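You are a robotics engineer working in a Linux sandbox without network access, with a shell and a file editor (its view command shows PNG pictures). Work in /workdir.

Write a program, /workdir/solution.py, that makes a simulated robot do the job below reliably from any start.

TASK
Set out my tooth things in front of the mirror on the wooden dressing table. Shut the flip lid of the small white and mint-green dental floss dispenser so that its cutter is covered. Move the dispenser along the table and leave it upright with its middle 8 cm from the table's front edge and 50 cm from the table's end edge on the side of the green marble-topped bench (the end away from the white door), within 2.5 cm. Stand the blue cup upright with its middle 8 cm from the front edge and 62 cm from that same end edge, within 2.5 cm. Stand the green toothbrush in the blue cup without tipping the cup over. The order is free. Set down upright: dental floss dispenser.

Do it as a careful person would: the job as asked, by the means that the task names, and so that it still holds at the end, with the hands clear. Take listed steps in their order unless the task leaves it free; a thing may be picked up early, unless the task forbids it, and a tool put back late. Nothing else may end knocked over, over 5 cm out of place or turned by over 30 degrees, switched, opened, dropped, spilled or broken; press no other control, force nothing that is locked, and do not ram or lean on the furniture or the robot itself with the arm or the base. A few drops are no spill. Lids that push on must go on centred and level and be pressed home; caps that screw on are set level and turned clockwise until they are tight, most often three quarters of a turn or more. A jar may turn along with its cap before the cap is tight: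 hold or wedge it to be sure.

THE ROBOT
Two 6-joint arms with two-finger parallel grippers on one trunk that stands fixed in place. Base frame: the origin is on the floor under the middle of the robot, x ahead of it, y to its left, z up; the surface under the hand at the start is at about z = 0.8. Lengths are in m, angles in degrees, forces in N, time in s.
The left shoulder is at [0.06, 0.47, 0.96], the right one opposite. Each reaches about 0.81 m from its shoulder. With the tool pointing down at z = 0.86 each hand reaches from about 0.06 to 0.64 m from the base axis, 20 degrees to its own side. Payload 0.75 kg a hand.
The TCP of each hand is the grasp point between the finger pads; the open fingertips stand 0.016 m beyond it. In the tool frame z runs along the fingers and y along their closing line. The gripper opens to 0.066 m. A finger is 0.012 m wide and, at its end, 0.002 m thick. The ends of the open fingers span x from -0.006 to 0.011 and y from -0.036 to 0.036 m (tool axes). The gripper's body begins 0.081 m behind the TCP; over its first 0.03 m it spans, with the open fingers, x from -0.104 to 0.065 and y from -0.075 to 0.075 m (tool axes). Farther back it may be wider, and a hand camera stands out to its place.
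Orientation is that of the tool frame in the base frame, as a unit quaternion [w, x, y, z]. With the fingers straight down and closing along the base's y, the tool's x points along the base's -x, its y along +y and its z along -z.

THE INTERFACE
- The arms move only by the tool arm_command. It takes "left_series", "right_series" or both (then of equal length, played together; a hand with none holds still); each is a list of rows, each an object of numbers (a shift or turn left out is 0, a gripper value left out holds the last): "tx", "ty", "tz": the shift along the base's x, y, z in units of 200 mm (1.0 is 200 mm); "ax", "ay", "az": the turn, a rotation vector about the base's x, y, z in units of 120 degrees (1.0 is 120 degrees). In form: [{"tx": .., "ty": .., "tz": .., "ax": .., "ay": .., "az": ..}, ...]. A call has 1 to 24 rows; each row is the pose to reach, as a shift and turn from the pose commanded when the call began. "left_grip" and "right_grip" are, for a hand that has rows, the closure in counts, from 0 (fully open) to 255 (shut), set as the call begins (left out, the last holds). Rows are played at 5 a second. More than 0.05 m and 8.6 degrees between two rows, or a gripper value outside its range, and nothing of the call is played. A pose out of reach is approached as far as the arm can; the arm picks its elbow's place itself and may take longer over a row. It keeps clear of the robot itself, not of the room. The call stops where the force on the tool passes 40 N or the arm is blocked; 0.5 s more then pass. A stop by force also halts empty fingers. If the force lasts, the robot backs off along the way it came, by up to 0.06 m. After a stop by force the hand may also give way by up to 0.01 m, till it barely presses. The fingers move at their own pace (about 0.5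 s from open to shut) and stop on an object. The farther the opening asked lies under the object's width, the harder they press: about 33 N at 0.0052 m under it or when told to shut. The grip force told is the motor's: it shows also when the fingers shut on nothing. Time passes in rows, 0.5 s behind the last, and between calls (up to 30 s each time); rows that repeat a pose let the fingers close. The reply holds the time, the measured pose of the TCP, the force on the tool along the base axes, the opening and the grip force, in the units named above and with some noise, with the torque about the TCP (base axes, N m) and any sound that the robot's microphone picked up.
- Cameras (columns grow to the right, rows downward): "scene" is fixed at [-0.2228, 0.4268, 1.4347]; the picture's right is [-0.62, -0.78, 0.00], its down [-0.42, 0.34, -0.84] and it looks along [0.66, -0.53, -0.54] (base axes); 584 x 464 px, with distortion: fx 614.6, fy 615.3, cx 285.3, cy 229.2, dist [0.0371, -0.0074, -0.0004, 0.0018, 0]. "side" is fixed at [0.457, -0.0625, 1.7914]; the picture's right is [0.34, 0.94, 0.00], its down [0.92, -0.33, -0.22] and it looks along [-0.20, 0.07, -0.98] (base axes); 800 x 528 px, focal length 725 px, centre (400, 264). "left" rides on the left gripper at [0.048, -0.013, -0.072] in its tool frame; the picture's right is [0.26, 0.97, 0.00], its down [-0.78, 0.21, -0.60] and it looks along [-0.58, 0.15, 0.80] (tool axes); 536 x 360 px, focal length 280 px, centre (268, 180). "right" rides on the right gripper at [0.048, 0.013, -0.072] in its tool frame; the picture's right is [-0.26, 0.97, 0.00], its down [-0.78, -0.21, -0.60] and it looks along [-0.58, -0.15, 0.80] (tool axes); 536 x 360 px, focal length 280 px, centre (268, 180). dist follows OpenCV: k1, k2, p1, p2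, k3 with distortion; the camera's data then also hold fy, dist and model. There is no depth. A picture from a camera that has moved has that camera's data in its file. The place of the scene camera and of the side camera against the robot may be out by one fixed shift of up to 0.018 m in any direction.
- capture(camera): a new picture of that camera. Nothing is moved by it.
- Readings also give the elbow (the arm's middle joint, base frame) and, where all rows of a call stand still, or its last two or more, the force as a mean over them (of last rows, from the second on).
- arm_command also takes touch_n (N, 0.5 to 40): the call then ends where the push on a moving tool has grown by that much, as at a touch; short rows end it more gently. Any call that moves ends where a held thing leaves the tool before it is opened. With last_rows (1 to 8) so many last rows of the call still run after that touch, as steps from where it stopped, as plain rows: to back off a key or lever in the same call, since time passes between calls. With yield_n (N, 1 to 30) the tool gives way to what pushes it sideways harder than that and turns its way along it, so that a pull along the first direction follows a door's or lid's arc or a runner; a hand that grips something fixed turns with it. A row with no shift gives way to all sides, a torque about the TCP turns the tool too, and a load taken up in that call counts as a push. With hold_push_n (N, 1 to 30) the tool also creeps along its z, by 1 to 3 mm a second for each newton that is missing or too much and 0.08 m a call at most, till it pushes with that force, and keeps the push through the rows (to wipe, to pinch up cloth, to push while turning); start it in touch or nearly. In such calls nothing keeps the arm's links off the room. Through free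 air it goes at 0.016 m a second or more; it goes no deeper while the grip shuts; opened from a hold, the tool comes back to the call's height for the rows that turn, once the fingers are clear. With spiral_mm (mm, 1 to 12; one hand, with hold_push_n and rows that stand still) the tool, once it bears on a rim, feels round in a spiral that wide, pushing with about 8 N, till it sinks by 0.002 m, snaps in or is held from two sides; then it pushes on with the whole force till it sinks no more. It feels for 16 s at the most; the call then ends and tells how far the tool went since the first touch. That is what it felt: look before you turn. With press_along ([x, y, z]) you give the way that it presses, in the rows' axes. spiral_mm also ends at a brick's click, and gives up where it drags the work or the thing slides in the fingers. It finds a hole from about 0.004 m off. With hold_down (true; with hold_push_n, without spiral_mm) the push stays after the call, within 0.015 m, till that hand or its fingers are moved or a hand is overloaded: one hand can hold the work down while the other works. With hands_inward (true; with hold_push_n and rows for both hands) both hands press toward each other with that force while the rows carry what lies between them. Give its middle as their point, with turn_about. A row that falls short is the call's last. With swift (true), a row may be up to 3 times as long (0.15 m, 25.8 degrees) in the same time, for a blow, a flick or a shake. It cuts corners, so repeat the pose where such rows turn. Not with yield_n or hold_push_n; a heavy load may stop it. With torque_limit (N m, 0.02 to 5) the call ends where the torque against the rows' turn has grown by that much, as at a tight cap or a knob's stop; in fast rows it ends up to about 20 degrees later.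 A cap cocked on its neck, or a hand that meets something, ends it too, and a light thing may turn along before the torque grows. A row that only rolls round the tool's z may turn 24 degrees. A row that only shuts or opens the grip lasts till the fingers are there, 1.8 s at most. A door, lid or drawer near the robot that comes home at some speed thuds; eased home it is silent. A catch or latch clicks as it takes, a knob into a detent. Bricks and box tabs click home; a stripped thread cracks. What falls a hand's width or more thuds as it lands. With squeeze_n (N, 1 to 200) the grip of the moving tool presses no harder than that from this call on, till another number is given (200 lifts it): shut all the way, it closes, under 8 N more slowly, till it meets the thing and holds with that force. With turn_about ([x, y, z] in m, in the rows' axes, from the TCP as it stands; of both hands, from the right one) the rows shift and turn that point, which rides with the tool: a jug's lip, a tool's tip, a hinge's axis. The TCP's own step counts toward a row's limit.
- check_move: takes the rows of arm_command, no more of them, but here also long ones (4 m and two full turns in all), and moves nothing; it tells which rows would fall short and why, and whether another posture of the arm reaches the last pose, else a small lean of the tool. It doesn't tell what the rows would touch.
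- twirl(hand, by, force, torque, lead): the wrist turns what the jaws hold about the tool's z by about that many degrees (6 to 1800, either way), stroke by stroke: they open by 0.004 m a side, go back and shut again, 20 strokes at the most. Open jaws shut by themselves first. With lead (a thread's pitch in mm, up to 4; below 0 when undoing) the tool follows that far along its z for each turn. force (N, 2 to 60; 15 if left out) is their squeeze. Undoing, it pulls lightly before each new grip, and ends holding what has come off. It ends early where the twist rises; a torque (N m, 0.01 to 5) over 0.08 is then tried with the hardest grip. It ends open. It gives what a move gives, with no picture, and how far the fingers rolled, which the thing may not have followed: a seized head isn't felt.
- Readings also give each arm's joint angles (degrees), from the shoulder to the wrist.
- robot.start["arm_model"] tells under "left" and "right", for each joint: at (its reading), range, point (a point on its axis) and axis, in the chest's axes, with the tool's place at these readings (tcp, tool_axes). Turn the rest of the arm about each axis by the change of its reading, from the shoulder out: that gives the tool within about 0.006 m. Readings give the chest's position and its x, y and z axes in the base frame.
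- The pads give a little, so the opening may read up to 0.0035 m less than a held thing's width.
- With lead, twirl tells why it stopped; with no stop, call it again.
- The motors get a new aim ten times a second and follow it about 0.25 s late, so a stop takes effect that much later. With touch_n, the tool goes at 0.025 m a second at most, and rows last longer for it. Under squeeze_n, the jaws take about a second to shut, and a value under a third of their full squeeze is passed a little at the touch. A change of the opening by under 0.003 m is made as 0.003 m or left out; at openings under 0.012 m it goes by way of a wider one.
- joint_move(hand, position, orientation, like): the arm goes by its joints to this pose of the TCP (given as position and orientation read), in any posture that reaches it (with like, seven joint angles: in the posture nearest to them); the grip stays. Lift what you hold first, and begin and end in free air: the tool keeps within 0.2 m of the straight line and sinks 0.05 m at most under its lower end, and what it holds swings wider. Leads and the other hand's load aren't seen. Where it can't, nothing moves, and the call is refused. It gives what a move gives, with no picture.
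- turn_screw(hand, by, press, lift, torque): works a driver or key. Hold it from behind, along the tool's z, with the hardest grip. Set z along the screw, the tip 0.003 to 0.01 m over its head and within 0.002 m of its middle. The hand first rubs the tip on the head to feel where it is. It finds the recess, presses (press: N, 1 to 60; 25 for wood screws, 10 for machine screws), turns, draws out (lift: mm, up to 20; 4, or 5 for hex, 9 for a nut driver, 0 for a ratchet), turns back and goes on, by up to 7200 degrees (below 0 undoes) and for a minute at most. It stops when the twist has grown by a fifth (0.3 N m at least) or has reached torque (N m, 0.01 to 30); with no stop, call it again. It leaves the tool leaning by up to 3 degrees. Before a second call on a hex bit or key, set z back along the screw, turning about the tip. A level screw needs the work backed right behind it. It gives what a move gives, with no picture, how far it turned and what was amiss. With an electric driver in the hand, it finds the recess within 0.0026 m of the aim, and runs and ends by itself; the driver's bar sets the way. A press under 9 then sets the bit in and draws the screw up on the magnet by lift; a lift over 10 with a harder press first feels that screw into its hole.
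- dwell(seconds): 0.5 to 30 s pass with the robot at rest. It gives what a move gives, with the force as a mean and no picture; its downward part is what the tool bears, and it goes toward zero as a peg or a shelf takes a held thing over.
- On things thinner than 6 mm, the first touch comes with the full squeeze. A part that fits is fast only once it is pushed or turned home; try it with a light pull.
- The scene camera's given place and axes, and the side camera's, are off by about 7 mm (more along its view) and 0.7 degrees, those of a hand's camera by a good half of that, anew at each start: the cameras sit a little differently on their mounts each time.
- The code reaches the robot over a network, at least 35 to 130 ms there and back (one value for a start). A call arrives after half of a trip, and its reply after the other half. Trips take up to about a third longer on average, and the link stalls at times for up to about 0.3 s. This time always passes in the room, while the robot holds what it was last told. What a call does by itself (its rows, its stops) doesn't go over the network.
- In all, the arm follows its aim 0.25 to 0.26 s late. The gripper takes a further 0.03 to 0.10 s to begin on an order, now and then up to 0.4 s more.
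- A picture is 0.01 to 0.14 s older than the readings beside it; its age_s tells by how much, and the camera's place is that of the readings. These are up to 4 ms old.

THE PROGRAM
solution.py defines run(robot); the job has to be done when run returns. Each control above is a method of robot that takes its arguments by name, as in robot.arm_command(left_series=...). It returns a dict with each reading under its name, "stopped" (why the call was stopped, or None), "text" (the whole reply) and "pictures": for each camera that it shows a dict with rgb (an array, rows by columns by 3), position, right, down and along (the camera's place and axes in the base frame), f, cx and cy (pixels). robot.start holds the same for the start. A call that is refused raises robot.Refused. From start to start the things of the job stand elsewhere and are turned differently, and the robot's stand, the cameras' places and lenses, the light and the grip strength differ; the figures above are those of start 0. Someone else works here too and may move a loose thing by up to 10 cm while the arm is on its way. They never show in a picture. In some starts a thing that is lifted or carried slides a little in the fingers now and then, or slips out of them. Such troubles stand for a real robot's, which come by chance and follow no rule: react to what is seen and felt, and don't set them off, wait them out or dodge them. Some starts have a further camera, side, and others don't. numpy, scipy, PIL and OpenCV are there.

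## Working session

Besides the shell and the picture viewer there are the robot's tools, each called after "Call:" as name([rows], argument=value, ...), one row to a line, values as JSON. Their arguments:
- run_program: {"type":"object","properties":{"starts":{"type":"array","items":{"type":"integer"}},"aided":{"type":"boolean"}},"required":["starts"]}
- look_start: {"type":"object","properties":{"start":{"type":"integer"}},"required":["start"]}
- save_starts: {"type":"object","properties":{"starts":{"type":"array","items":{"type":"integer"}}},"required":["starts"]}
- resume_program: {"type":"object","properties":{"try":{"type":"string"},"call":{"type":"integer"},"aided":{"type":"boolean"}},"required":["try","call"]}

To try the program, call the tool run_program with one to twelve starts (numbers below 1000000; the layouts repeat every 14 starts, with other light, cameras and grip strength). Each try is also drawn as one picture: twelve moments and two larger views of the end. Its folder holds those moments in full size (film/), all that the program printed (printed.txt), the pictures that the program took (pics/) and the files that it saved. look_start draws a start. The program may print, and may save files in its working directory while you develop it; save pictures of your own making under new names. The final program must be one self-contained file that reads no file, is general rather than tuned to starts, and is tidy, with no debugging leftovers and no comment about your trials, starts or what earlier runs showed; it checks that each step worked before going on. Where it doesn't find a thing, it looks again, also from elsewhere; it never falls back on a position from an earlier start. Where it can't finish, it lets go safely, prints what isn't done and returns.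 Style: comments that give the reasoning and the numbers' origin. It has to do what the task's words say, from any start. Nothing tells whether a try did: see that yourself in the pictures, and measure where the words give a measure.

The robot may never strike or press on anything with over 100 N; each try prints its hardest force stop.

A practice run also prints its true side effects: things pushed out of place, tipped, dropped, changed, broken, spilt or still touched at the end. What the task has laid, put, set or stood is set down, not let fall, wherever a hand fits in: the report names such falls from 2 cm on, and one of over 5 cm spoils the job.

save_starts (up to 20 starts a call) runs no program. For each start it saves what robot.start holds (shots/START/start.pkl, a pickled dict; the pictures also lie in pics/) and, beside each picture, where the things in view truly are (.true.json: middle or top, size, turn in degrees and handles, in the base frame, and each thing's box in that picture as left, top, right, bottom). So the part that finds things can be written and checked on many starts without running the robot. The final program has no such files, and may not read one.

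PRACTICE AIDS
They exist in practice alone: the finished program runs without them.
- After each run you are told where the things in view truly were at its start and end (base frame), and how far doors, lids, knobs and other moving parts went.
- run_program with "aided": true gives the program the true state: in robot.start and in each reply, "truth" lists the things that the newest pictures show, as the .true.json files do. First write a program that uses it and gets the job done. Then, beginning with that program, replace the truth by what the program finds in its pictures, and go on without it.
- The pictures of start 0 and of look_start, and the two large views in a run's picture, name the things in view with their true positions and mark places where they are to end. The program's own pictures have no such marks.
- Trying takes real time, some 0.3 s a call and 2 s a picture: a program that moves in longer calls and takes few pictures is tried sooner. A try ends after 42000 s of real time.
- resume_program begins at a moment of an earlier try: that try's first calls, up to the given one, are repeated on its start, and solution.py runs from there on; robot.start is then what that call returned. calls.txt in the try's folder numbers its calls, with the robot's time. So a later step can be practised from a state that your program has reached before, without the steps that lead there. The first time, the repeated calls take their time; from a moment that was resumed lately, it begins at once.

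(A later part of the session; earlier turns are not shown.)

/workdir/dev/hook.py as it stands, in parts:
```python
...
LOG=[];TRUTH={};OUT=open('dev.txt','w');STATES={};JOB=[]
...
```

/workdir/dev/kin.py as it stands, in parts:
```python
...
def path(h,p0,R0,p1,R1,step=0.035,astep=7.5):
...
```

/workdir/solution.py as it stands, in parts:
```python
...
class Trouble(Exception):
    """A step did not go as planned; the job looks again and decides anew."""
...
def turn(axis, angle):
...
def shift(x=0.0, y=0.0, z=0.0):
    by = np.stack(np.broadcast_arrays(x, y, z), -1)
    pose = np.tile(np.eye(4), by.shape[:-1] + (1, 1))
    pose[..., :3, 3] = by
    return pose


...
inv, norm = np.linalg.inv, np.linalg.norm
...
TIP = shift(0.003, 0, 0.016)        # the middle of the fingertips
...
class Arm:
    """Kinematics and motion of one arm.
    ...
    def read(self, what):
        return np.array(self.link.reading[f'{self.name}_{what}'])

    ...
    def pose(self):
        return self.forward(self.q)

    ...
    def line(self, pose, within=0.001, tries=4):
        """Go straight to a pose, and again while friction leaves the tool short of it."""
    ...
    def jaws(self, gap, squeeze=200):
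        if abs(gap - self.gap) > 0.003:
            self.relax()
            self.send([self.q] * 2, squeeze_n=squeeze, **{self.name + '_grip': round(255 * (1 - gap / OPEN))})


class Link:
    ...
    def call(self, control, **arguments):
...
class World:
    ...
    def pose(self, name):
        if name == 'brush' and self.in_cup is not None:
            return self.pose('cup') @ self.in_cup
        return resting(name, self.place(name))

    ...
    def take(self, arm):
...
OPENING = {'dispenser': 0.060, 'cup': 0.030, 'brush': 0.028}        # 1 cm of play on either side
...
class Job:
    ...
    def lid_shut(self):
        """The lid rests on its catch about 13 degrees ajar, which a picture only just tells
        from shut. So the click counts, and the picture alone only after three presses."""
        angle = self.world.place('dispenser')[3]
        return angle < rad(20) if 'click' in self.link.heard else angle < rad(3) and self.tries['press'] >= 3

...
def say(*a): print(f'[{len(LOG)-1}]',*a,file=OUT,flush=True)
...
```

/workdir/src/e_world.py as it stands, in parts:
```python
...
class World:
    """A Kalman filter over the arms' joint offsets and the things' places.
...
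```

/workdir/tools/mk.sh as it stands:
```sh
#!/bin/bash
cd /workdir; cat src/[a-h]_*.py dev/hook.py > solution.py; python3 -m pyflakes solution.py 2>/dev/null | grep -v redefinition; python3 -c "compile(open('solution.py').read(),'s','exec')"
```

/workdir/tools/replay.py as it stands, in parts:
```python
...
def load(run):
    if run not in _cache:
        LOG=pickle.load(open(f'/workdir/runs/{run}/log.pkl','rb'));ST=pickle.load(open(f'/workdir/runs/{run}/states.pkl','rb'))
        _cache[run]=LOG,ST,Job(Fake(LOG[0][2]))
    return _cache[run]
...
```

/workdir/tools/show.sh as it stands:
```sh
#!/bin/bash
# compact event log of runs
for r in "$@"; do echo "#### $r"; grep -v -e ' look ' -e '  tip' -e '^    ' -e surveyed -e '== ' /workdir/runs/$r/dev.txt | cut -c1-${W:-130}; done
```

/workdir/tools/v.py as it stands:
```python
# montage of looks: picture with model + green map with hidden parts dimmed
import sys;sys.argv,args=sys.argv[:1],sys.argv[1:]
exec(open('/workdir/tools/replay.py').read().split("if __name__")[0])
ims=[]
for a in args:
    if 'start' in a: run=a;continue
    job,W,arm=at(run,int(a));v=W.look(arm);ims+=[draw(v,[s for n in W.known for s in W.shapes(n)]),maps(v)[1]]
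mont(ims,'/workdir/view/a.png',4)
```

```bash
cd /workdir; cat > dev/faults.py <<'EOF'

# staged faults for testing the recovery (practice only)
import fcntl
with open('/workdir/dev/faults.txt','r+') as _f:
    fcntl.flock(_f,fcntl.LOCK_EX);_l=_f.read().split('\n');FAULTS=_l[0].split();_f.seek(0);_f.truncate();_f.write('\n'.join(_l[1:]))
say('FAULTS',FAULTS)
def _fire(n):
    if n in FAULTS: FAULTS.remove(n);say('FIRE',n);return True
_play=Arm.play
def _drop(arm,gap):
    arm.jaws(gap);arm.link.call('dwell',seconds=1.0);arm.line(arm.pose@shift(z=-0.05),tries=1);JOB[0].world.take(arm)
    raise Trouble('staged drop')
def play(self,path):
    job=JOB[0];h=job.holding.get(self);path=np.array(path);caller=sys._getframe(1).f_code.co_name
    if h and caller=='carry':
        n=h[0]+('_shut' if h[0]=='dispenser' and job.lid_shut() else '')
        for sign,tag in ((1,'+'),(-1,'-')):
            if _fire('topple_'+n+tag):
                _play(self,path[:len(path)//2+1]);P=self.pose@inv(h[1])
                if h[0]=='cup':
                    c=shift(*(P[:3,3]+(0,0,0.04)));T=shift(z=0.008)@c@turn('x',sign*rad(52))@inv(c)@P
                else: T=P@turn('x',sign*rad(35))
                self.line(T@h[1],tries=1);_drop(self,0.066)
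        if _fire('slip_'+n): _play(self,path[:len(path)//2+1]);_drop(self,OPENING[h[0]])
    if h and h[0]=='brush' and caller=='travel' and len(path)>6 and _fire('dropbrush'):
        _play(self,path[:len(path)*2//3]);_drop(self,0.03)
    _play(self,path)
Arm.play=play
_confirm=Job.confirm
def confirm(self,planned):
    if 'brush' not in planned and self.holding:
        if _fire('putback'): raise Trouble('staged move')
        if _fire('dropover'): _drop(next(iter(self.holding)),0.03)
    _confirm(self,planned)
Job.confirm=confirm
_grip=Job.grip
def grip(self,arm,name,grasp,planned,squeeze):
    if name=='brush' and sys._getframe(1).f_code.co_name=='stand_in_cup' and _fire('swing'):
        _grip(self,arm,name,shift(0.008)@grasp@TIP@turn('y',rad(-12))@inv(TIP),planned,squeeze);self.holding[arm]=name,grasp;return grasp
    return _grip(self,arm,name,grasp,planned,squeeze)
Job.grip=grip
EOF
printf 'topple_dispenser+ putback\ntopple_dispenser- dropbrush\ntopple_dispenser_shut+ swing\ntopple_cup+ dropover\n' > dev/faults.txt; bash tools/mk.sh; cat dev/faults.py >> solution.py
```

```text
(no output)
```

Call:
run_program(starts=[70,75,78,80], aided=true)

```text
start 70: the program ran to its end; ended at 556 s after 373 calls; force stops 0; side effects: none; picture: runs/019_start70/film.png
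truly, at the start (base frame, m): dental floss box lid middle [0.367, 0.019, 0.842], turned to 110.0 degrees (shut 0.0, open 130.0); dental floss box middle [0.382, 0.012, 0.818], turned 66.0 degrees; dressing table top [0.362, -0.06, 0.8], turned -90.0 degrees; rinse cup middle [0.378, -0.079, 0.843], turned -162.0 degrees; toothbrush middle [0.43, 0.141, 0.808], turned 100.0 degrees; curling iron switch middle [0.396, -0.23, 0.841], slid to 0.0 (shut 0.0, open 0.022); mirror face middle [0.623, 0.1, 1.035], turned to 0.0 degrees (shut 0.0, open 40.0); curling iron middle [0.513, -0.23, 0.821], turned 0.0 degrees; nail polish bottle cap middle [0.574, -0.078, 0.855], turned -85.0 degrees; nail polish bottle cap middle [0.574, -0.042, 0.855], turned -82.0 degrees; hair wax jar lid middle [0.4, 0.382, 0.843], turned -91.0 degrees; curling iron clamp middle [0.546, -0.23, 0.844], turned to -0.0 degrees (shut 0.0, open 25.0); hair wax jar middle [0.4, 0.382, 0.823], turned -91.0 degrees; nail polish bottle middle [0.574, -0.078, 0.825], turned -85.0 degrees; nail polish bottle middle [0.574, -0.042, 0.825], turned -82.0 degrees; nail polish bottle cap middle [0.61, -0.078, 0.855], turned -81.0 degrees
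truly, at the end (base frame, m): dental floss box lid middle [0.353, 0.158, 0.842], turned to -0.0 degrees (shut 0.0, open 130.0); dental floss box middle [0.353, 0.157, 0.818], turned 180.0 degrees; dressing table top [0.362, -0.06, 0.8], turned -90.0 degrees; rinse cup middle [0.347, 0.042, 0.843], turned -165.0 degrees; toothbrush middle [0.37, 0.047, 0.889], turned 13.0 degrees; lipstick cap middle [0.36, 0.52, 0.847], turned -94.0 degrees; hair wax jar lid middle [0.4, 0.382, 0.843], turned -91.0 degrees; lipstick cap middle [0.391, 0.521, 0.847], turned -89.0 degrees; lipstick middle [0.36, 0.52, 0.832], turned -94.0 degrees; hair wax jar middle [0.4, 0.382, 0.823], turned -91.0 degrees; lipstick cap middle [0.42, 0.52, 0.847], turned -84.0 degrees; claw hair clip jaw middle [0.396, 0.462, 0.815], turned to -0.0 degrees (shut 0.0, open 38.0); lipstick middle [0.391, 0.521, 0.832], turned -89.0 degrees; hair dryer switch middle [0.393, -0.556, 0.843], slid to -0.0 (shut 0.0, open 0.024); claw hair clip middle [0.416, 0.461, 0.822], turned -92.0 degrees; lipstick middle [0.42, 0.52, 0.832], turned -84.0 degrees
truly, parts that move: dental floss box lid turns from 0 (shut) to 130 (open) degrees: 110 at the start, -0 to 110 on the way, -0 at the end; curling iron switch slides from 0 (shut) to 22 (open) mm: 0 at the start, 0 to 0 on the way, 0 at the end; mirror face turns from 0 (shut) to 40 (open) degrees: 0 at the start, 0 to 0 on the way, 0 at the end; curling iron clamp turns from 0 (shut) to 25 (open) degrees: -0 at the start, -0 to -0 on the way, -0 at the end; hair dryer switch slides from 0 (shut) to 24 (open) mm: -0 at the start, -0 to -0 on the way, -0 at the end; lighted mirror dial turns from 0 (shut) to 120 (open) degrees: 0 at the start, 0 to 0 on the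 way, 0 at the end; center dresser drawer slides from 0 (shut) to 328 (open) mm: 0 at the start, 0 to 0 on the way, 0 at the end; heated roller set switch slides from 0 (shut) to 16 (open) mm: 0 at the start, 0 to 0 on the way, 0 at the end
Looking again: staged drop.
Looking again: staged drop.
Looking again: there is no safe way to move the brush.
Looking again: there is no safe way to move the brush.
Looking again: the right arm was stopped: stopped in row 7 (right hand): the held thing left the tool; the commanded pose is now the measured one.
The tooth things are set out.

start 75: the program ran to its end; ended at 385 s after 262 calls; force stops 0; side effects: none; picture: runs/019_start75/film.png
truly, at the start (base frame, m): dental floss box lid middle [0.371, -0.114, 0.842], turned to 110.0 degrees (shut 0.0, open 130.0); dental floss box middle [0.357, -0.105, 0.818], turned -124.0 degrees; dressing table top [0.362, -0.11, 0.8], turned -90.0 degrees; rinse cup middle [0.44, -0.148, 0.843], turned -110.0 degrees; toothbrush middle [0.438, 0.137, 0.808], turned -85.0 degrees; curling iron switch middle [0.396, -0.28, 0.841], slid to 0.0 (shut 0.0, open 0.022); mirror face middle [0.623, 0.05, 1.035], turned to 0.0 degrees (shut 0.0, open 40.0); hair wax jar lid middle [0.4, 0.332, 0.843], turned -91.0 degrees; hair wax jar middle [0.4, 0.332, 0.823], turned -91.0 degrees; curling iron middle [0.513, -0.28, 0.821], turned 0.0 degrees; lighted mirror dial middle [0.586, 0.05, 0.835], turned to 0.0 degrees (shut 0.0, open 120.0); curling iron clamp middle [0.546, -0.28, 0.844], turned to -0.0 degrees (shut 0.0, open 25.0); nail polish bottle cap middle [0.574, -0.092, 0.855], turned -82.0 degrees; nail polish bottle cap middle [0.574, -0.128, 0.855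], turned -85.0 degrees; nail polish bottle middle [0.574, -0.092, 0.825], turned -82.0 degrees; heated roller set switch middle [0.528, 0.34, 0.841], slid to 0.0 (shut 0.0, open 0.016)
truly, at the end (base frame, m): dental floss box lid middle [0.348, 0.111, 0.842], turned to -0.0 degrees (shut 0.0, open 130.0); dental floss box middle [0.348, 0.111, 0.818], turned -166.0 degrees; dressing table top [0.362, -0.11, 0.8], turned -90.0 degrees; rinse cup middle [0.349, -0.012, 0.843], turned -109.0 degrees; toothbrush middle [0.351, -0.036, 0.889], turned -84.0 degrees; lipstick cap middle [0.36, 0.47, 0.847], turned -94.0 degrees; lipstick cap middle [0.391, 0.471, 0.847], turned -89.0 degrees; lipstick middle [0.36, 0.47, 0.832], turned -94.0 degrees; lipstick cap middle [0.42, 0.47, 0.847], turned -84.0 degrees; hair wax jar lid middle [0.4, 0.332, 0.843], turned -91.0 degrees; lipstick middle [0.391, 0.471, 0.832], turned -89.0 degrees; claw hair clip jaw middle [0.396, 0.412, 0.815], turned to -0.0 degrees (shut 0.0, open 38.0); curling iron switch middle [0.396, -0.28, 0.841], slid to 0.0 (shut 0.0, open 0.022); lipstick middle [0.42, 0.47, 0.832], turned -84.0 degrees; hair wax jar middle [0.4, 0.332, 0.823], turned -91.0 degrees; claw hair clip middle [0.416, 0.411, 0.822], turned -92.0 degrees
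truly, parts that move: dental floss box lid turns from 0 (shut) to 130 (open) degrees: 110 at the start, -0 to 110.1 on the way, -0 at the end; curling iron switch slides from 0 (shut) to 22 (open) mm: 0 at the start, 0 to 0 on the way, 0 at the end; mirror face turns from 0 (shut) to 40 (open) degrees: 0 at the start, 0 to 0 on the way, 0 at the end; lighted mirror dial turns from 0 (shut) to 120 (open) degrees: 0 at the start, 0 to 0 on the way, 0 at the end; curling iron clamp turns from 0 (shut) to 25 (open) degrees: -0 at the start, -0 to -0 on the way, -0 at the end; heated roller set switch slides from 0 (shut) to 16 (open) mm: 0 at the start, 0 to 0 on the way, 0 at the end; hair dryer switch slides from 0 (shut) to 24 (open) mm: -0 at the start, -0 to -0 on the way, -0 at the end; center dresser drawer slides from 0 (shut) to 328 (open) mm: 0 at the start, 0 to 0 on the way, 0 at the end
Looking again: staged drop.
Looking again: there is no safe way to move the dispenser.
The tooth things are set out.

start 78: the program ran to its end; ended at 452 s after 301 calls; force stops 0; side effects: none; picture: runs/019_start78/film.png
truly, at the start (base frame, m): dental floss box lid middle [0.371, -0.071, 0.842], turned to 110.0 degrees (shut 0.0, open 130.0); dental floss box middle [0.384, -0.06, 0.818], turned 131.0 degrees; dressing table top [0.362, -0.16, 0.8], turned -90.0 degrees; rinse cup middle [0.397, -0.18, 0.843], turned 27.0 degrees; toothbrush middle [0.451, 0.071, 0.808], turned 91.0 degrees; curling iron switch middle [0.396, -0.33, 0.841], slid to 0.0 (shut 0.0, open 0.022); curling iron middle [0.513, -0.33, 0.821], turned 0.0 degrees; nail polish bottle cap middle [0.574, -0.178, 0.855], turned -85.0 degrees; curling iron clamp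 middle [0.546, -0.33, 0.844], turned to -0.0 degrees (shut 0.0, open 25.0); nail polish bottle cap middle [0.574, -0.142, 0.855], turned -82.0 degrees; hair wax jar lid middle [0.4, 0.282, 0.843], turned -91.0 degrees; mirror face middle [0.623, 0.0, 1.035], turned to 0.0 degrees (shut 0.0, open 40.0); nail polish bottle middle [0.574, -0.178, 0.825], turned -85.0 degrees; nail polish bottle cap middle [0.61, -0.178, 0.855], turned -81.0 degrees; nail polish bottle middle [0.574, -0.142, 0.825], turned -82.0 degrees; nail polish bottle cap middle [0.61, -0.143, 0.855], turned -94.0 degrees
truly, at the end (base frame, m): dental floss box lid middle [0.352, 0.055, 0.842], turned to -0.0 degrees (shut 0.0, open 130.0); dental floss box middle [0.352, 0.056, 0.818], turned 0.0 degrees; dressing table top [0.362, -0.16, 0.8], turned -90.0 degrees; rinse cup middle [0.353, -0.061, 0.843], turned 26.0 degrees; toothbrush middle [0.373, -0.073, 0.889], turned -32.0 degrees; lipstick cap middle [0.36, 0.42, 0.847], turned -94.0 degrees; lipstick cap middle [0.391, 0.421, 0.847], turned -89.0 degrees; lipstick middle [0.36, 0.42, 0.832], turned -94.0 degrees; lipstick cap middle [0.42, 0.42, 0.847], turned -84.0 degrees; lipstick middle [0.391, 0.421, 0.832], turned -89.0 degrees; curling iron switch middle [0.396, -0.33, 0.841], slid to 0.0 (shut 0.0, open 0.022); lipstick middle [0.42, 0.42, 0.832], turned -84.0 degrees; eye shadow compact lid middle [0.39, 0.482, 0.815], turned to -0.0 degrees (shut 0.0, open 115.0); hair wax jar lid middle [0.4, 0.282, 0.843], turned -91.0 degrees; claw hair clip jaw middle [0.396, 0.362, 0.815], turned to -0.0 degrees (shut 0.0, open 38.0); eye shadow compact middle [0.391, 0.482, 0.805], turned -89.0 degrees
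truly, parts that move: dental floss box lid turns from 0 (shut) to 130 (open) degrees: 110 at the start, -0 to 110 on the way, -0 at the end; curling iron switch slides from 0 (shut) to 22 (open) mm: 0 at the start, 0 to 0 on the way, 0 at the end; curling iron clamp turns from 0 (shut) to 25 (open) degrees: -0 at the start, -0 to -0 on the way, -0 at the end; mirror face turns from 0 (shut) to 40 (open) degrees: 0 at the start, 0 to 0 on the way, 0 at the end; lighted mirror dial turns from 0 (shut) to 120 (open) degrees: 0 at the start, 0 to 0 on the way, 0 at the end; heated roller set switch slides from 0 (shut) to 16 (open) mm: 0 at the start, 0 to 0 on the way, 0 at the end; claw hair clip jaw turns from 0 (shut) to 38 (open) degrees: -0 at the start, -0 to -0 on the way, -0 at the end; eye shadow compact lid turns from 0 (shut) to 115 (open) degrees: -0 at the start, -0 to -0 on the way, -0 at the end
Looking again: staged drop.
Looking again: staged move.
The tooth things are set out.

start 80: the program ran to its end; ended at 614 s after 398 calls; force stops 0; side effects: none; picture: runs/019_start80/film.png
truly, at the start (base frame, m): dental floss box lid middle [0.33, -0.073, 0.842], turned to 110.0 degrees (shut 0.0, open 130.0); dental floss box middle [0.344, -0.082, 0.818], turned 58.0 degrees; dressing table top [0.412, -0.06, 0.8], turned -90.0 degrees; rinse cup middle [0.474, -0.078, 0.843], turned 0.0 degrees; toothbrush middle [0.453, 0.088, 0.808], turned 89.0 degrees; curling iron switch middle [0.446, -0.23, 0.841], slid to 0.0 (shut 0.0, open 0.022); curling iron middle [0.563, -0.23, 0.821], turned 0.0 degrees; curling iron clamp middle [0.596, -0.23, 0.844], turned to -0.0 degrees (shut 0.0, open 25.0); nail polish bottle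 cap middle [0.624, -0.078, 0.855], turned -85.0 degrees; nail polish bottle cap middle [0.624, -0.042, 0.855], turned -82.0 degrees; hair wax jar lid middle [0.45, 0.382, 0.843], turned -91.0 degrees; curling iron cord middle [0.598, -0.279, 0.809]; mirror face middle [0.673, 0.1, 1.035], turned to 0.0 degrees (shut 0.0, open 40.0); nail polish bottle middle [0.624, -0.078, 0.825], turned -85.0 degrees; nail polish bottle cap middle [0.66, -0.078, 0.855], turned -81.0 degrees; nail polish bottle middle [0.624, -0.042, 0.825], turned -82.0 degrees
truly, at the end (base frame, m): dental floss box lid middle [0.4, 0.154, 0.842], turned to -0.0 degrees (shut 0.0, open 130.0); dental floss box middle [0.4, 0.155, 0.818], turned 0.0 degrees; dressing table top [0.412, -0.06, 0.8], turned -90.0 degrees; rinse cup middle [0.393, 0.039, 0.843], turned 85.0 degrees; toothbrush middle [0.414, 0.05, 0.889], turned 29.0 degrees; hair wax jar lid middle [0.45, 0.382, 0.843], turned -91.0 degrees; hair dryer switch middle [0.443, -0.556, 0.843], slid to -0.0 (shut 0.0, open 0.024); curling iron switch middle [0.446, -0.23, 0.841], slid to 0.0 (shut 0.0, open 0.022); hair dryer middle [0.484, -0.502, 0.837], turned -90.0 degrees; curling iron middle [0.563, -0.23, 0.821], turned 0.0 degrees
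truly, parts that move: dental floss box lid turns from 0 (shut) to 130 (open) degrees: 110 at the start, -0 to 110.1 on the way, -0 at the end; curling iron switch slides from 0 (shut) to 22 (open) mm: 0 at the start, 0 to 0 on the way, 0 at the end; curling iron clamp turns from 0 (shut) to 25 (open) degrees: -0 at the start, -0 to -0 on the way, -0 at the end; mirror face turns from 0 (shut) to 40 (open) degrees: 0 at the start, 0 to 0 on the way, 0 at the end; hair dryer switch slides from 0 (shut) to 24 (open) mm: -0 at the start, -0 to -0 on the way, -0 at the end; lighted mirror dial turns from 0 (shut) to 120 (open) degrees: 0 at the start, 0 to 0 on the way, 0 at the end; center dresser drawer slides from 0 (shut) to 328 (open) mm: 0 at the start, 0 to 0 on the way, 0 at the end; heated roller set switch slides from 0 (shut) to 16 (open) mm: 0 at the start, 0 to 0 on the way, 0 at the end
Looking again: staged drop.
Looking again: the brush is not where it was.
Looking again: the brush is not where it was.
Looking again: staged drop.
The tooth things are set out.
```

```bash
cd /workdir; W=150 bash tools/show.sh 019_start70 019_start75 019_start78 019_start80 | grep -v -e edge -e ' grip ' -e 'standing False 0.0'; python3 tools/slips.py $(ls runs | grep ^019)
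```

```text
#### 019_start70
[-1] FAULTS ['topple_dispenser-', 'dropbrush']
[55] plan dispenser 0s NONE
[55] plan dispenser 0s ('brush',) False NONE
[55] plan dispenser 1s ('cup',) False left head 156 tilt 0 to [ 354.0  162.0  818.0  180.0] lift 14
[55] plan cup 1s right head 180 tilt 4 to [ 394.0 -160.0  800.0    0.0] lift 14
[80] plan dispenser 1s left head 156 tilt 0 to [ 354.0  162.0  818.0  180.0] lift 14
[98] FIRE topple_dispenser-
[105] TROUBLE staged drop
[118] plan dispenser 1s left head 43 tilt 43 to [ 354.0  162.0  818.0  180.0] lift 14
[186] HEARD click
[195] plan cup 0s right head 40 tilt 4 to [ 354.0   42.0  800.0    0.0] lift 14
[221] plan brush 1s left head -79 tilt 30 to [ 375.2   48.3  895.4   15.0] lift None
[241] FIRE dropbrush
[247] TROUBLE staged drop
[257] plan brush 0s NONE
[257] plan brush 0s ('dispenser',) True NONE
[257] plan brush 0s ('cup',) True NONE
[257] plan brush 0s ('dispenser', 'cup') True NONE
[257] TROUBLE there is no safe way to move the brush
[262] plan brush 0s NONE
[262] plan brush 0s ('dispenser',) True NONE
[262] plan brush 0s ('cup',) True NONE
[262] plan brush 0s ('dispenser', 'cup') True NONE
[262] TROUBLE there is no safe way to move the brush
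[269] plan brush 2s right head 68 tilt 35 to [ 454.0   40.0  805.4   90.0] lift 28
[288] STOPPED stopped in row 7 (right hand): the held thing left the tool; the commanded pose is now the measured one
[288] TROUBLE the right arm was stopped: stopped in row 7 (right hand): the held thing left the tool; the commanded pose is now the measured one
[297] plan brush 2s right head 69 tilt 35 to [ 454.0   80.0  805.4   90.0] lift 14
[326] plan brush 1s left head -90 tilt 30 to [ 373.2   49.4  895.4   15.0] lift None
[348] true_grasp [ 0.0  0.0  1.0  1.0  1.0]  ['cup'] dist 0.33 mid off [ 3.3  4.5 -4.5]
[371] standing True 1.0 [0.37, 0.047, 0.889] 13.0 60
[373] END []
#### 019_start75
[-1] FAULTS ['topple_dispenser_shut+', 'swing']
[55] plan dispenser 1s right head -35 tilt 15 to [ 356.0   40.0  818.0    0.0] lift 14
[119] HEARD click
[128] plan dispenser 1s left head 91 tilt 0 to [ 346.0  108.0  818.0    0.0] lift 14
[143] FIRE topple_dispenser_shut+
[150] TROUBLE staged drop
[156] plan dispenser 0s NONE
[156] plan dispenser 0s ('brush',) False NONE
[156] plan dispenser 0s ('cup',) False NONE
[156] plan dispenser 0s ('brush', 'cup') False NONE
[156] TROUBLE there is no safe way to move the dispenser
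[163] plan dispenser 1s right head 78 tilt 40 to [ 346.0  108.0  818.0   15.0] lift 28
[188] plan cup 0s right head -20 tilt 4 to [346.0 -12.0 800.0   0.0] lift 14
[213] plan brush 1s left head 94 tilt 15 to [345.8 -33.2 895.4 -90.0] lift None
[223] FIRE swing
[236] true_grasp [-4.0 -8.0  1.0  0.9  0.5] changed ['cup', 'dispenser'] dist 0.21 mid off [-1.8  4.0 10.3]
[260] standing True 1.0 [0.351, -0.036, 0.889] -84.0 60
[262] END []
#### 019_start78
[-1] FAULTS ['topple_dispenser+', 'putback']
[55] plan dispenser 1s right head 41 tilt 15 to [ 326.0   80.0  818.0  180.0] lift 14
[69] FIRE topple_dispenser+
[76] TROUBLE staged drop
[87] plan dispenser 1s left head -98 tilt 44 to [ 386.0   40.0  818.0    0.0] lift 14
[152] HEARD click
[162] plan dispenser 1s left head 90 tilt 0 to [ 346.0   60.0  818.0    0.0] lift 14
[191] plan cup 0s right head 180 tilt 4 to [346.0 -60.0 800.0   0.0] lift 14
[219] plan brush 2s left head -89 tilt 30 to [366.1 -70.1 895.4 -30.0] lift None
[240] true_grasp [ 2.0 -4.0  1.0  1.0  1.0]  ['cup'] dist 0.26 mid off [-2.1  1.8 -0.4]
[240] FIRE putback
[240] TROUBLE staged move
[244] put_back left
[256] plan brush 2s left head -88 tilt 30 to [365.9 -69.8 895.4 -30.0] lift None
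[276] true_grasp [ 2.0 -4.0  1.0  1.0  0.9]  ['cup'] dist 0.26 mid off [-3.3 -0.1  1.1]
[299] standing True 1.0 [0.373, -0.073, 0.889] -32.0 60
[301] END []
#### 019_start80
[-1] FAULTS ['topple_cup+', 'dropover']
[55] plan dispenser 1s left head -32 tilt 30 to [ 376.0   80.0  818.0    0.0] lift 14
[178] HEARD click
[187] plan brush 1s left head -91 tilt 30 to [ 496.0   80.0  805.4   90.0] lift 14
[214] plan dispenser 1s left head 89 tilt 0 to [ 396.0  158.0  818.0    0.0] lift 14
[237] plan cup 0s right head 21 tilt 25 to [ 396.0   38.0  800.0    0.0] lift 14
[255] FIRE topple_cup+
[266] TROUBLE staged drop
[276] plan cup 0s right head 88 tilt 59 to [ 396.0   38.0  800.0   75.0] lift 14
[303] plan brush 1s left head -90 tilt 30 to [ 412.3   45.8  895.4   15.0] lift None
[313] TROUBLE the brush is not where it was
[340] plan brush 1s left head -88 tilt 30 to [ 412.3   45.6  895.4   15.0] lift None
[349] TROUBLE the brush is not where it was
[351] plan brush 1s left head -89 tilt 30 to [ 412.2   45.7  895.4   15.0] lift None
[369] true_grasp [-14.0   0.0   1.0   0.9   0.0] changed ['cup'] dist 0.33 mid off [-10.9  -2.8   5.1]
[369] FIRE dropover
[371] HEARD thud
[374] TROUBLE staged drop
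[387] standing True 1.0 [0.414, 0.05, 0.889] 29.0 60
[396] standing True 1.0 [0.414, 0.05, 0.889] 29.0 60
[398] END []
019_start70 [97-100] dispenser in left moved [1. 0. 1.] tilt 37.0; [134-138] dispenser in left moved [-0.  1. -1.] tilt 71.0; [244-245] brush shifted [ 7. -3. -3.]; [288] STOP stopped in row 7 (right hand): the held thing left the tool;; [287-288] brush shifted [-6. -7.  0.]; [311-312] brush shifted [-69.  32.  11.]; [343-346] brush in left moved [ 3.  8. -5.] tilt 0
019_start75 [68-75] dispenser in right moved [-3.  6.  1.] tilt 2.0; [142-146] dispenser in left moved [-0. -0.  2.] tilt 35.0; [176-183] dispenser in right moved [ 2. -5.  5.] tilt 89.0
019_start78 [68-70] dispenser in right moved [-1.  0.  1.] tilt 36.0; [99-108] dispenser in left moved [ 2. -5. -1.] tilt 90.0
019_start80 [254-258] cup in right moved [-17.  -0.   0.] tilt 57.0; [264-265] cup shifted [ -3. -47. -15.]; [290-295] cup in right moved [ 12. -43. -39.] tilt 81.0; [309-310] brush shifted [-2.  8.  0.]; [310-311] brush shifted [-20.  59.   0.]; [364-370] brush in left moved [ 6. -2. 13.] tilt 0
```

```bash
cd /workdir; cat > tools/tb.py <<'EOF'
# truth of one thing per call, with the hand that moves:  tb.py RUN name from to
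import sys;sys.argv,args=sys.argv[:1],sys.argv[1:]
exec(open('/workdir/tools/replay.py').read().split("if __name__")[0])
np.set_printoptions(precision=0,floatmode='fixed')
N={'cup':'rinse cup','dispenser':'dental floss box','brush':'toothbrush'}
run,n,i0,i1=args[0],args[1],int(args[2]),int(args[3]);LOG,ST,job=load(run);job.link.reading=dict(LOG[0][2]);x=ST[max(ST)]['x']
for a in job.arms: a.offsets=x[World.SLOT[a.name]]
arm=job.arms[0]
for i,(c,kw,o) in enumerate(LOG[:i1+1]):
    job.link.reading.update(o);T={t['name']:t for t in o.get('truth') or []}
    for a in job.arms:
        if a.name+'_series' in kw: arm=a
    if i>=i0:
        t=T.get(N[n]);print(i,c[:3],arm.name[0],'t%.0f'%job.link.reading['t'],'tip',(arm.pose@TIP)[:3,3]*1000,'gap %.1f'%(arm.gap*1000),*( [np.array(t['centre'])*1000,t['yaw'],t.get('tilt'),'in tool',(inv(arm.pose)@np.r_[t['centre'],1])[:3]*1000] if t else []))
EOF
python3 tools/tb.py 019_start70 brush 279 290; grep -n look runs/019_start70/dev.txt | sed -n '/\[257\]/,/\[297\]/p' | sed 's/.*\(\[2[0-9][0-9]\]\).*brush \[/\1 [/' | cut -c1-100;  python3 tools/tb.py 019_start80 brush 308 312; python3 tools/tb.py 019_start80 brush 362 370; python3 tools/v.py 019_start70 257 269 280 019_start80 313 349 369 019_start75 236 156
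```

```text
279 arm r t412 tip [497.  -1. 826.] gap 28.1 [518.  54. 808.] 67.0 0 in tool [41. -2. 64.]
280 cap r t412 tip [497.  -1. 826.] gap 28.1 [518.  54. 808.] 67.0 0 in tool [41. -2. 64.]
281 arm r t416 tip [508.  19. 804.] gap 28.1 [518.  54. 808.] 67.0 0 in tool [35. -4. 33.]
282 arm r t417 tip [508.  20. 804.] gap 28.1 [518.  54. 808.] 67.0 0 in tool [35. -3. 33.]
283 arm r t418 tip [508.  20. 804.] gap 28.1 [518.  54. 808.] 67.0 0 in tool [34. -3. 33.]
284 arm r t419 tip [507.  19. 804.] gap 28.1 [518.  54. 808.] 67.0 0 in tool [35. -3. 33.]
285 arm r t420 tip [507.  19. 804.] gap 28.1 [518.  54. 808.] 67.0 0 in tool [35. -3. 33.]
286 arm r t421 tip [508.  18. 804.] gap 10.1 [521.  52. 808.] 68.0 0 in tool [35. -1. 33.]
287 cap r t421 tip [508.  18. 804.] gap 10.1 [521.  52. 808.] 68.0 0 in tool [35. -1. 33.]
288 arm r t424 tip [490. -16. 822.] gap 0.0 [515.  45. 808.] 68.0 0 in tool [49. 10. 64.]
289 arm l t425 tip [ 247.  421. 1121.] gap 65.9 [515.  45. 808.] 68.0 0 in tool [-265. -378.  326.]
290 dwe l t426 tip [ 247.  421. 1122.] gap 65.9 [515.  45. 808.] 68.0 0 in tool [-265. -378.  327.]
[257] [ 523.3   56.4   68.2    0.9    0.0] [0.518, 0.054, 0.808] 67.0 0
[262] [522.0  55.0  67.7   2.3  -0.0] [0.518, 0.054, 0.808] 67.0 0
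[269] [521.9  55.4  67.8   2.3  -0.0] [0.518, 0.054, 0.808] 67.0 0
85:[278]  look right 3s  
86:[280]  look right 4s  
[297] [518.5  47.7  69.1  -3.2   0.0] [0.515, 0.045, 0.808] 68.0 0
308 arm l t463 tip [447. 182. 911.] gap 59.9 [500.  77. 808.] 90.0 0 in tool [-56.  48. 153.]
309 arm l t464 tip [499. 127. 918.] gap 59.9 [500.  77. 808.] 90.0 0 in tool [ 14.   1. 136.]
310 arm l t466 tip [496. 125. 857.] gap 59.9 [498.  85. 808.] 90.0 0 in tool [-7.  2. 79.]
311 arm l t466 tip [495. 125. 856.] gap 59.9 [478. 144. 808.] 91.0 0 in tool [ 44. -17.  48.]
312 arm l t468 tip [495. 125. 857.] gap 28.0 [478. 144. 808.] 91.0 0 in tool [ 44. -17.  49.]
362 arm l t551 tip [472. 167. 803.] gap 28.0 [478. 144. 808.] 91.0 0 in tool [-20.   6.  23.]
363 arm l t552 tip [472. 167. 803.] gap 28.0 [478. 144. 808.] 91.0 0 in tool [-20.   6.  23.]
364 arm l t554 tip [472. 167. 803.] gap 10.1 [476. 144. 808.] 92.0 0 in tool [-20.   3.  23.]
365 cap l t554 tip [472. 167. 803.] gap 10.1 [476. 144. 808.] 92.0 0 in tool [-20.   3.  23.]
366 arm l t558 tip [ 433.   71. 1003.] gap 9.8 [429.  66. 981.] 26.0 62 in tool [-10.   2.  34.]
367 arm l t560 tip [ 423.   49. 1018.] gap 9.8 [424.  48. 995.] 11.0 79 in tool [-10.   1.  34.]
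368 arm l t562 tip [ 423.   50. 1022.] gap 9.8 [424.  49. 999.] 17.0 80 in tool [-11.   1.  35.]
369 cap l t562 tip [ 423.   50. 1022.] gap 9.8 [424.  49. 999.] 17.0 80 in tool [-11.   1.  35.]
370 arm l t563 tip [ 423.   50. 1025.] gap 9.8 [ 425.   48. 1001.] 18.0 80 in tool [-10.   2.  35.]
```

View /workdir/view/a.png

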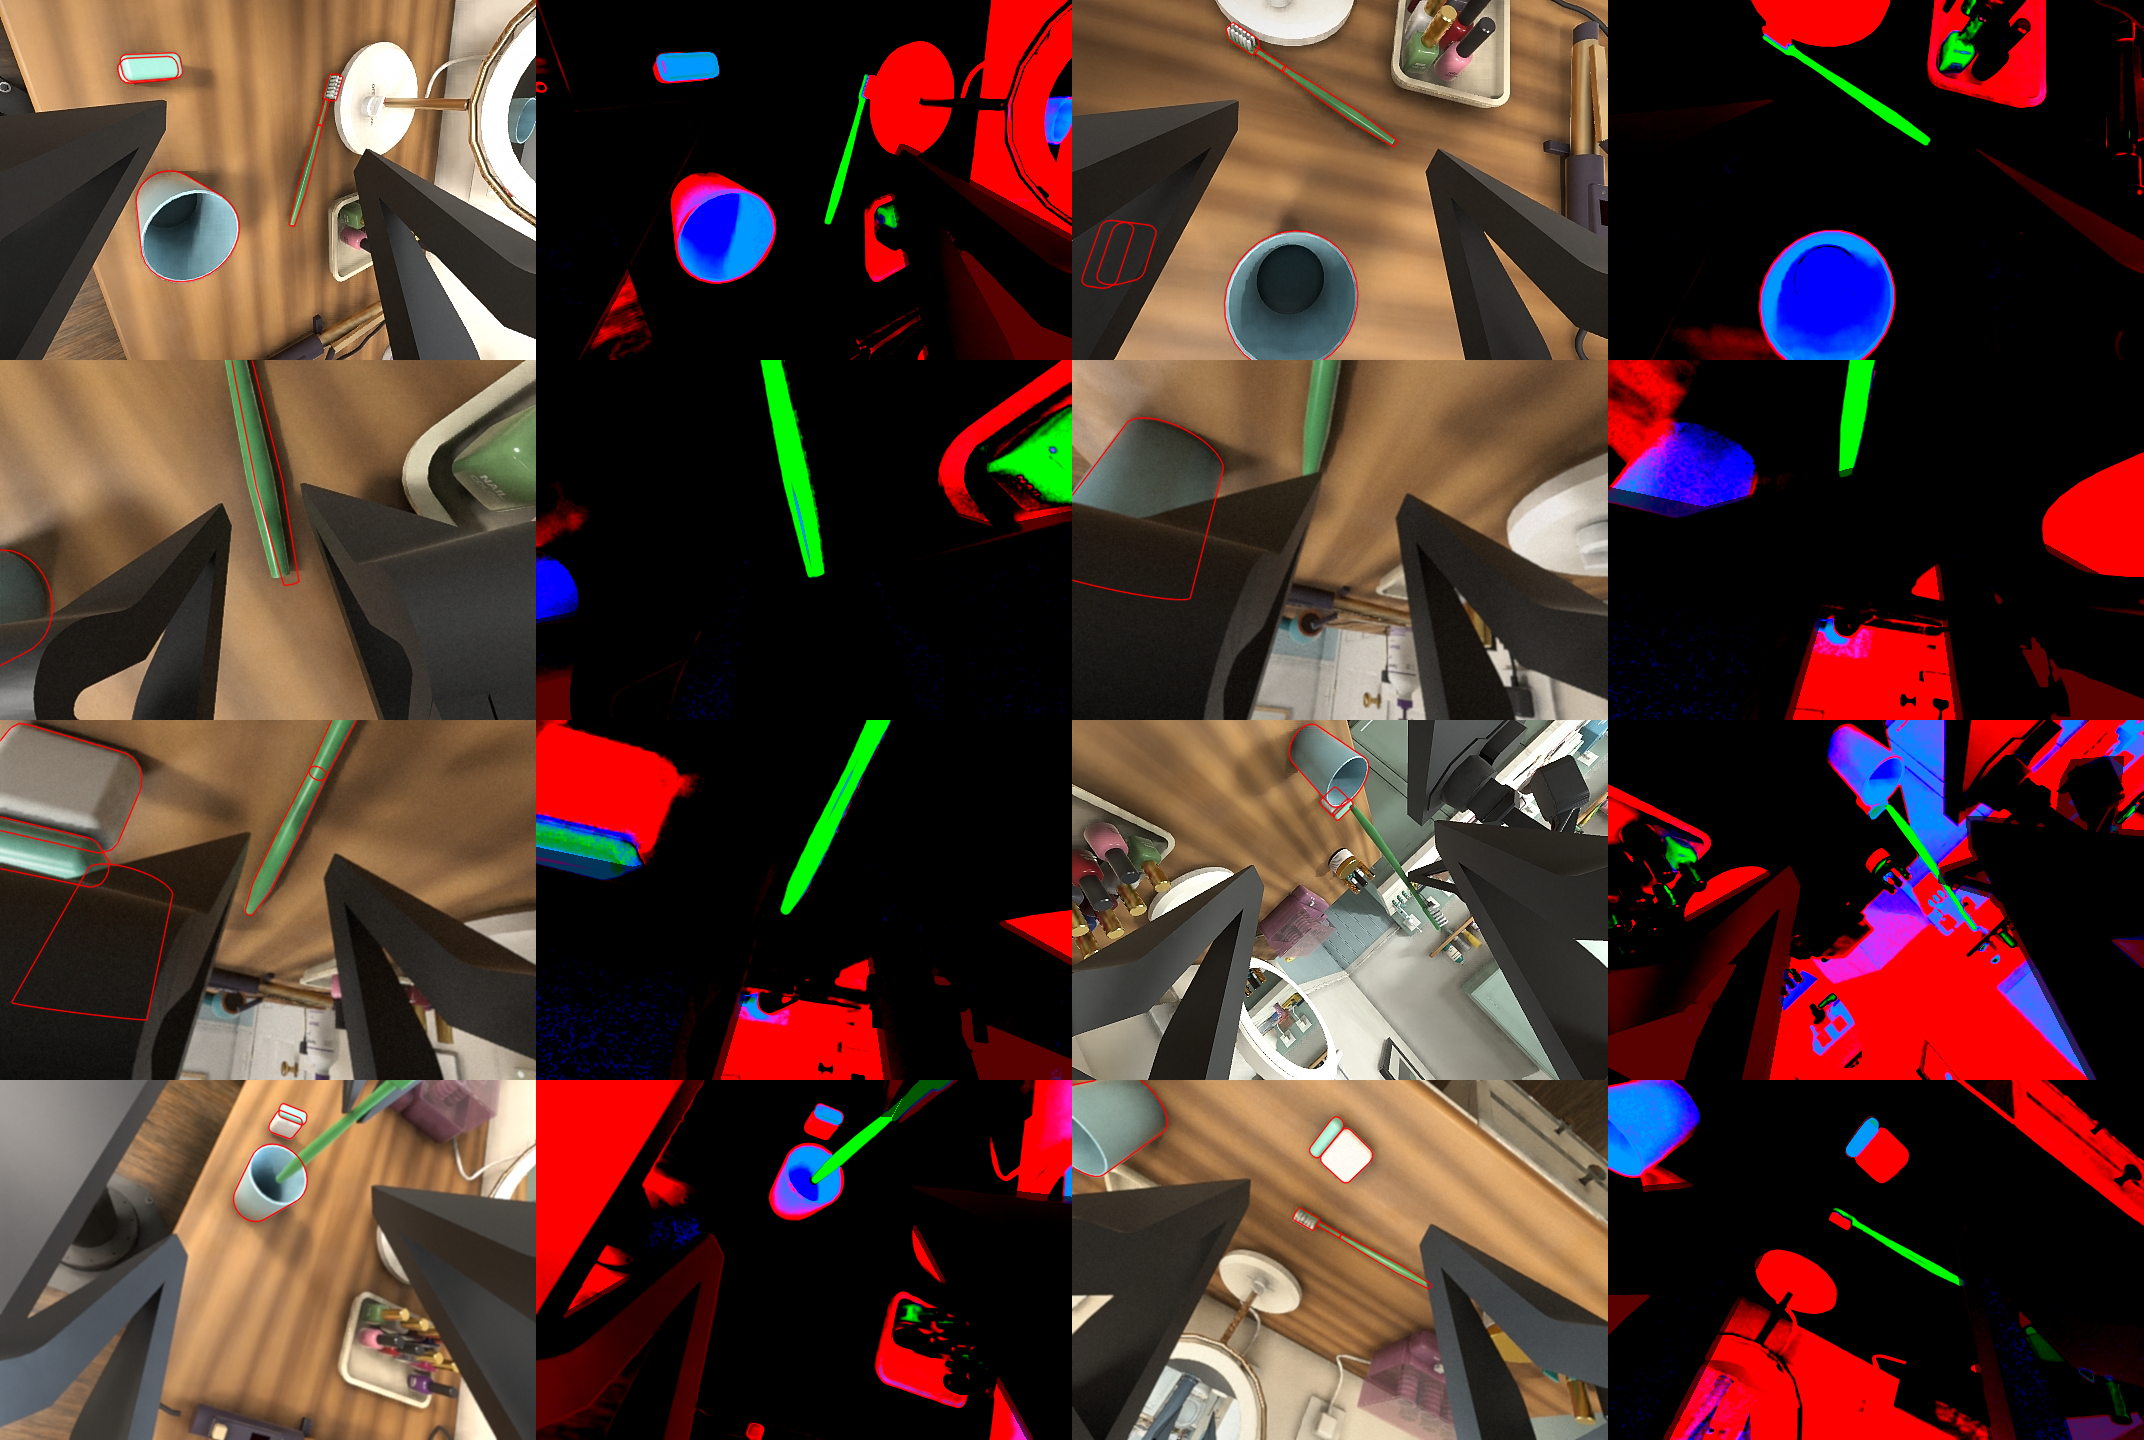

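```bash
cd /workdir; sed -n '/^\[303\]/,/^\[351\]/p' runs/019_start80/dev.txt | sed 's/cup \[[^|]*|//; s/dispenser \[[^|]*|//' | cut -c1-150; grep -c . /tmp/s3.txt; grep FAIL /tmp/s3.txt | cut -c1-330; awk -F';' '{print NF-1}' /tmp/s3.txt | sort -n | uniq -c | tr '\n' ' '
```

```text
[303]  look right 0s    brush [496.7  77.9  90.0  -2.9  -0.0] [0.5, 0.077, 0.808] 90.0 0
[303] == stand_brush
[303] plan brush 1s left head -90 tilt 30 to [ 412.3   45.8  895.4   15.0] lift None
[313]  look left 2s lost:{'brush'} 
[313] TROUBLE the brush is not where it was
[315] == find brush
[322]  look left 1s lost:{'brush'} 
[322] standing False 0.0 [0.478, 0.144, 0.808] 91.0 0
[327]  look right 1s lost:{'brush'} cup [390.6  39.9  75.4   0.0  -0.0] [0.395, 0.039, 0.843] 85.0 0
[327] standing False 0.0 [0.478, 0.144, 0.808] 91.0 0
[332]  look left 1s lost:{'brush'} 
[332] standing False 0.0 [0.478, 0.144, 0.808] 91.0 0
[335]  look left 1s lost:{'brush'} cup [390.6  39.8  75.4   0.0  -0.0] [0.395, 0.039, 0.843] 85.0 0
[335] standing False 0.0 [0.478, 0.144, 0.808] 91.0 0
[340]  look right 1s   brush [474.4 126.7  91.7   0.0  -0.0] [0.478, 0.144, 0.808] 91.0 0
[340] == stand_brush
[340] plan brush 1s left head -88 tilt 30 to [ 412.3   45.6  895.4   15.0] lift None
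[347]  look left 1s  dispenser [396.1 156.2   0.0  -2.7   0.0] [0.4, 0.155, 0.818] 0.0 0
[349]  look left 2s  brush [ 473.6  146.0   91.4    0.0    0.0] [0.478, 0.144, 0.808] 91.0 0
[349] TROUBLE the brush is not where it was
[351] == stand_brush
300
406: moved b 517,188,99 |  d l -24/30 325,120,0 h28; LID r;  FAIL there is no safe way to move the brush;  FAIL there is no safe way to move the brush;  b l -81/30 475,160,90 h14;  d l 89/0 345,154,0 h14;  c r 20/4 345,34,0 h14; BRUSH l -87/30 15/38; 16s
438: moved b 527,131,-99 |  d r -165/0 450,-80,0 h14; LID r;  FAIL there is no safe way to move the brush;  FAIL there is no safe way to move the brush;  FAIL there is no safe way to move the brush;  FAIL there is no safe way to move the brush;  FAIL there is no safe way to move the brush;  FAIL there is no safe way to move the 
     58 4     135 5      78 6      23 7       4 8       1 9       1 12 
```

```bash
cd /workdir; python3 tools/replay.py 019_start80 322 327 340 347 | grep -A3 brush | cut -c1-200
```

```text
322 brush False [[ 0.41  1.02  0.36  0.47  0.06  4.72  0.   -0.  ]
 [ 0.41  1.    0.36  0.47  0.06  4.72  0.   -0.  ]
 [ 0.35  1.    0.27  0.47  0.15  1.59  0.    0.  ]]
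{} {'cup', 'dispenser'}
--
327 brush False [[ 0.62  0.95  0.45  0.47  0.14  1.6   0.   -0.  ]
 [ 0.6   0.62  0.55  0.47  0.16  4.74  0.19  0.  ]
 [ 0.87  0.38  0.42  0.47  0.1   1.63 -0.06 -0.  ]]
{'cup': [array([[0.42, 0.04, 0.8 ],
--
340 brush True [[ 0.6   0.92  0.48  0.47  0.14  1.6   0.   -0.  ]
 [ 0.54  0.77  0.56  0.47  0.17  4.75  0.35  0.  ]
 [ 0.74  0.74  0.49  0.47  0.13  1.6   0.   -0.  ]]
{'cup': [array([[0.42, 0.04, 0.8 ],
--
       [0.43, 0.03, 0.89]])], 'brush': [array([[0.48, 0.03, 0.8 ],
       [0.48, 0.03, 0.8 ],
       [0.47, 0.03, 0.8 ],
       [0.47, 0.03, 0.81],
--
       [0.47, 0.22, 0.81]])]} {'brush', 'cup', 'dispenser'}
347 dispenser True [[ 0.78  0.92  0.7   0.4   0.16 -0.   -0.02  0.  ]]
347 cup False []
347 brush False [[ 0.38  1.01  0.27  0.47  0.15  1.59  0.   -0.  ]
 [ 0.84  0.58  0.46  0.48  0.08  4.74  0.   -0.  ]
 [ 0.78  0.71  0.45  0.48  0.07  4.74  0.    0.  ]]
{'dispenser': [array([[0.38, 0.15, 0.8 ],
--
       [0.42, 0.16, 0.84]])]} {'brush', 'cup', 'dispenser'}
```

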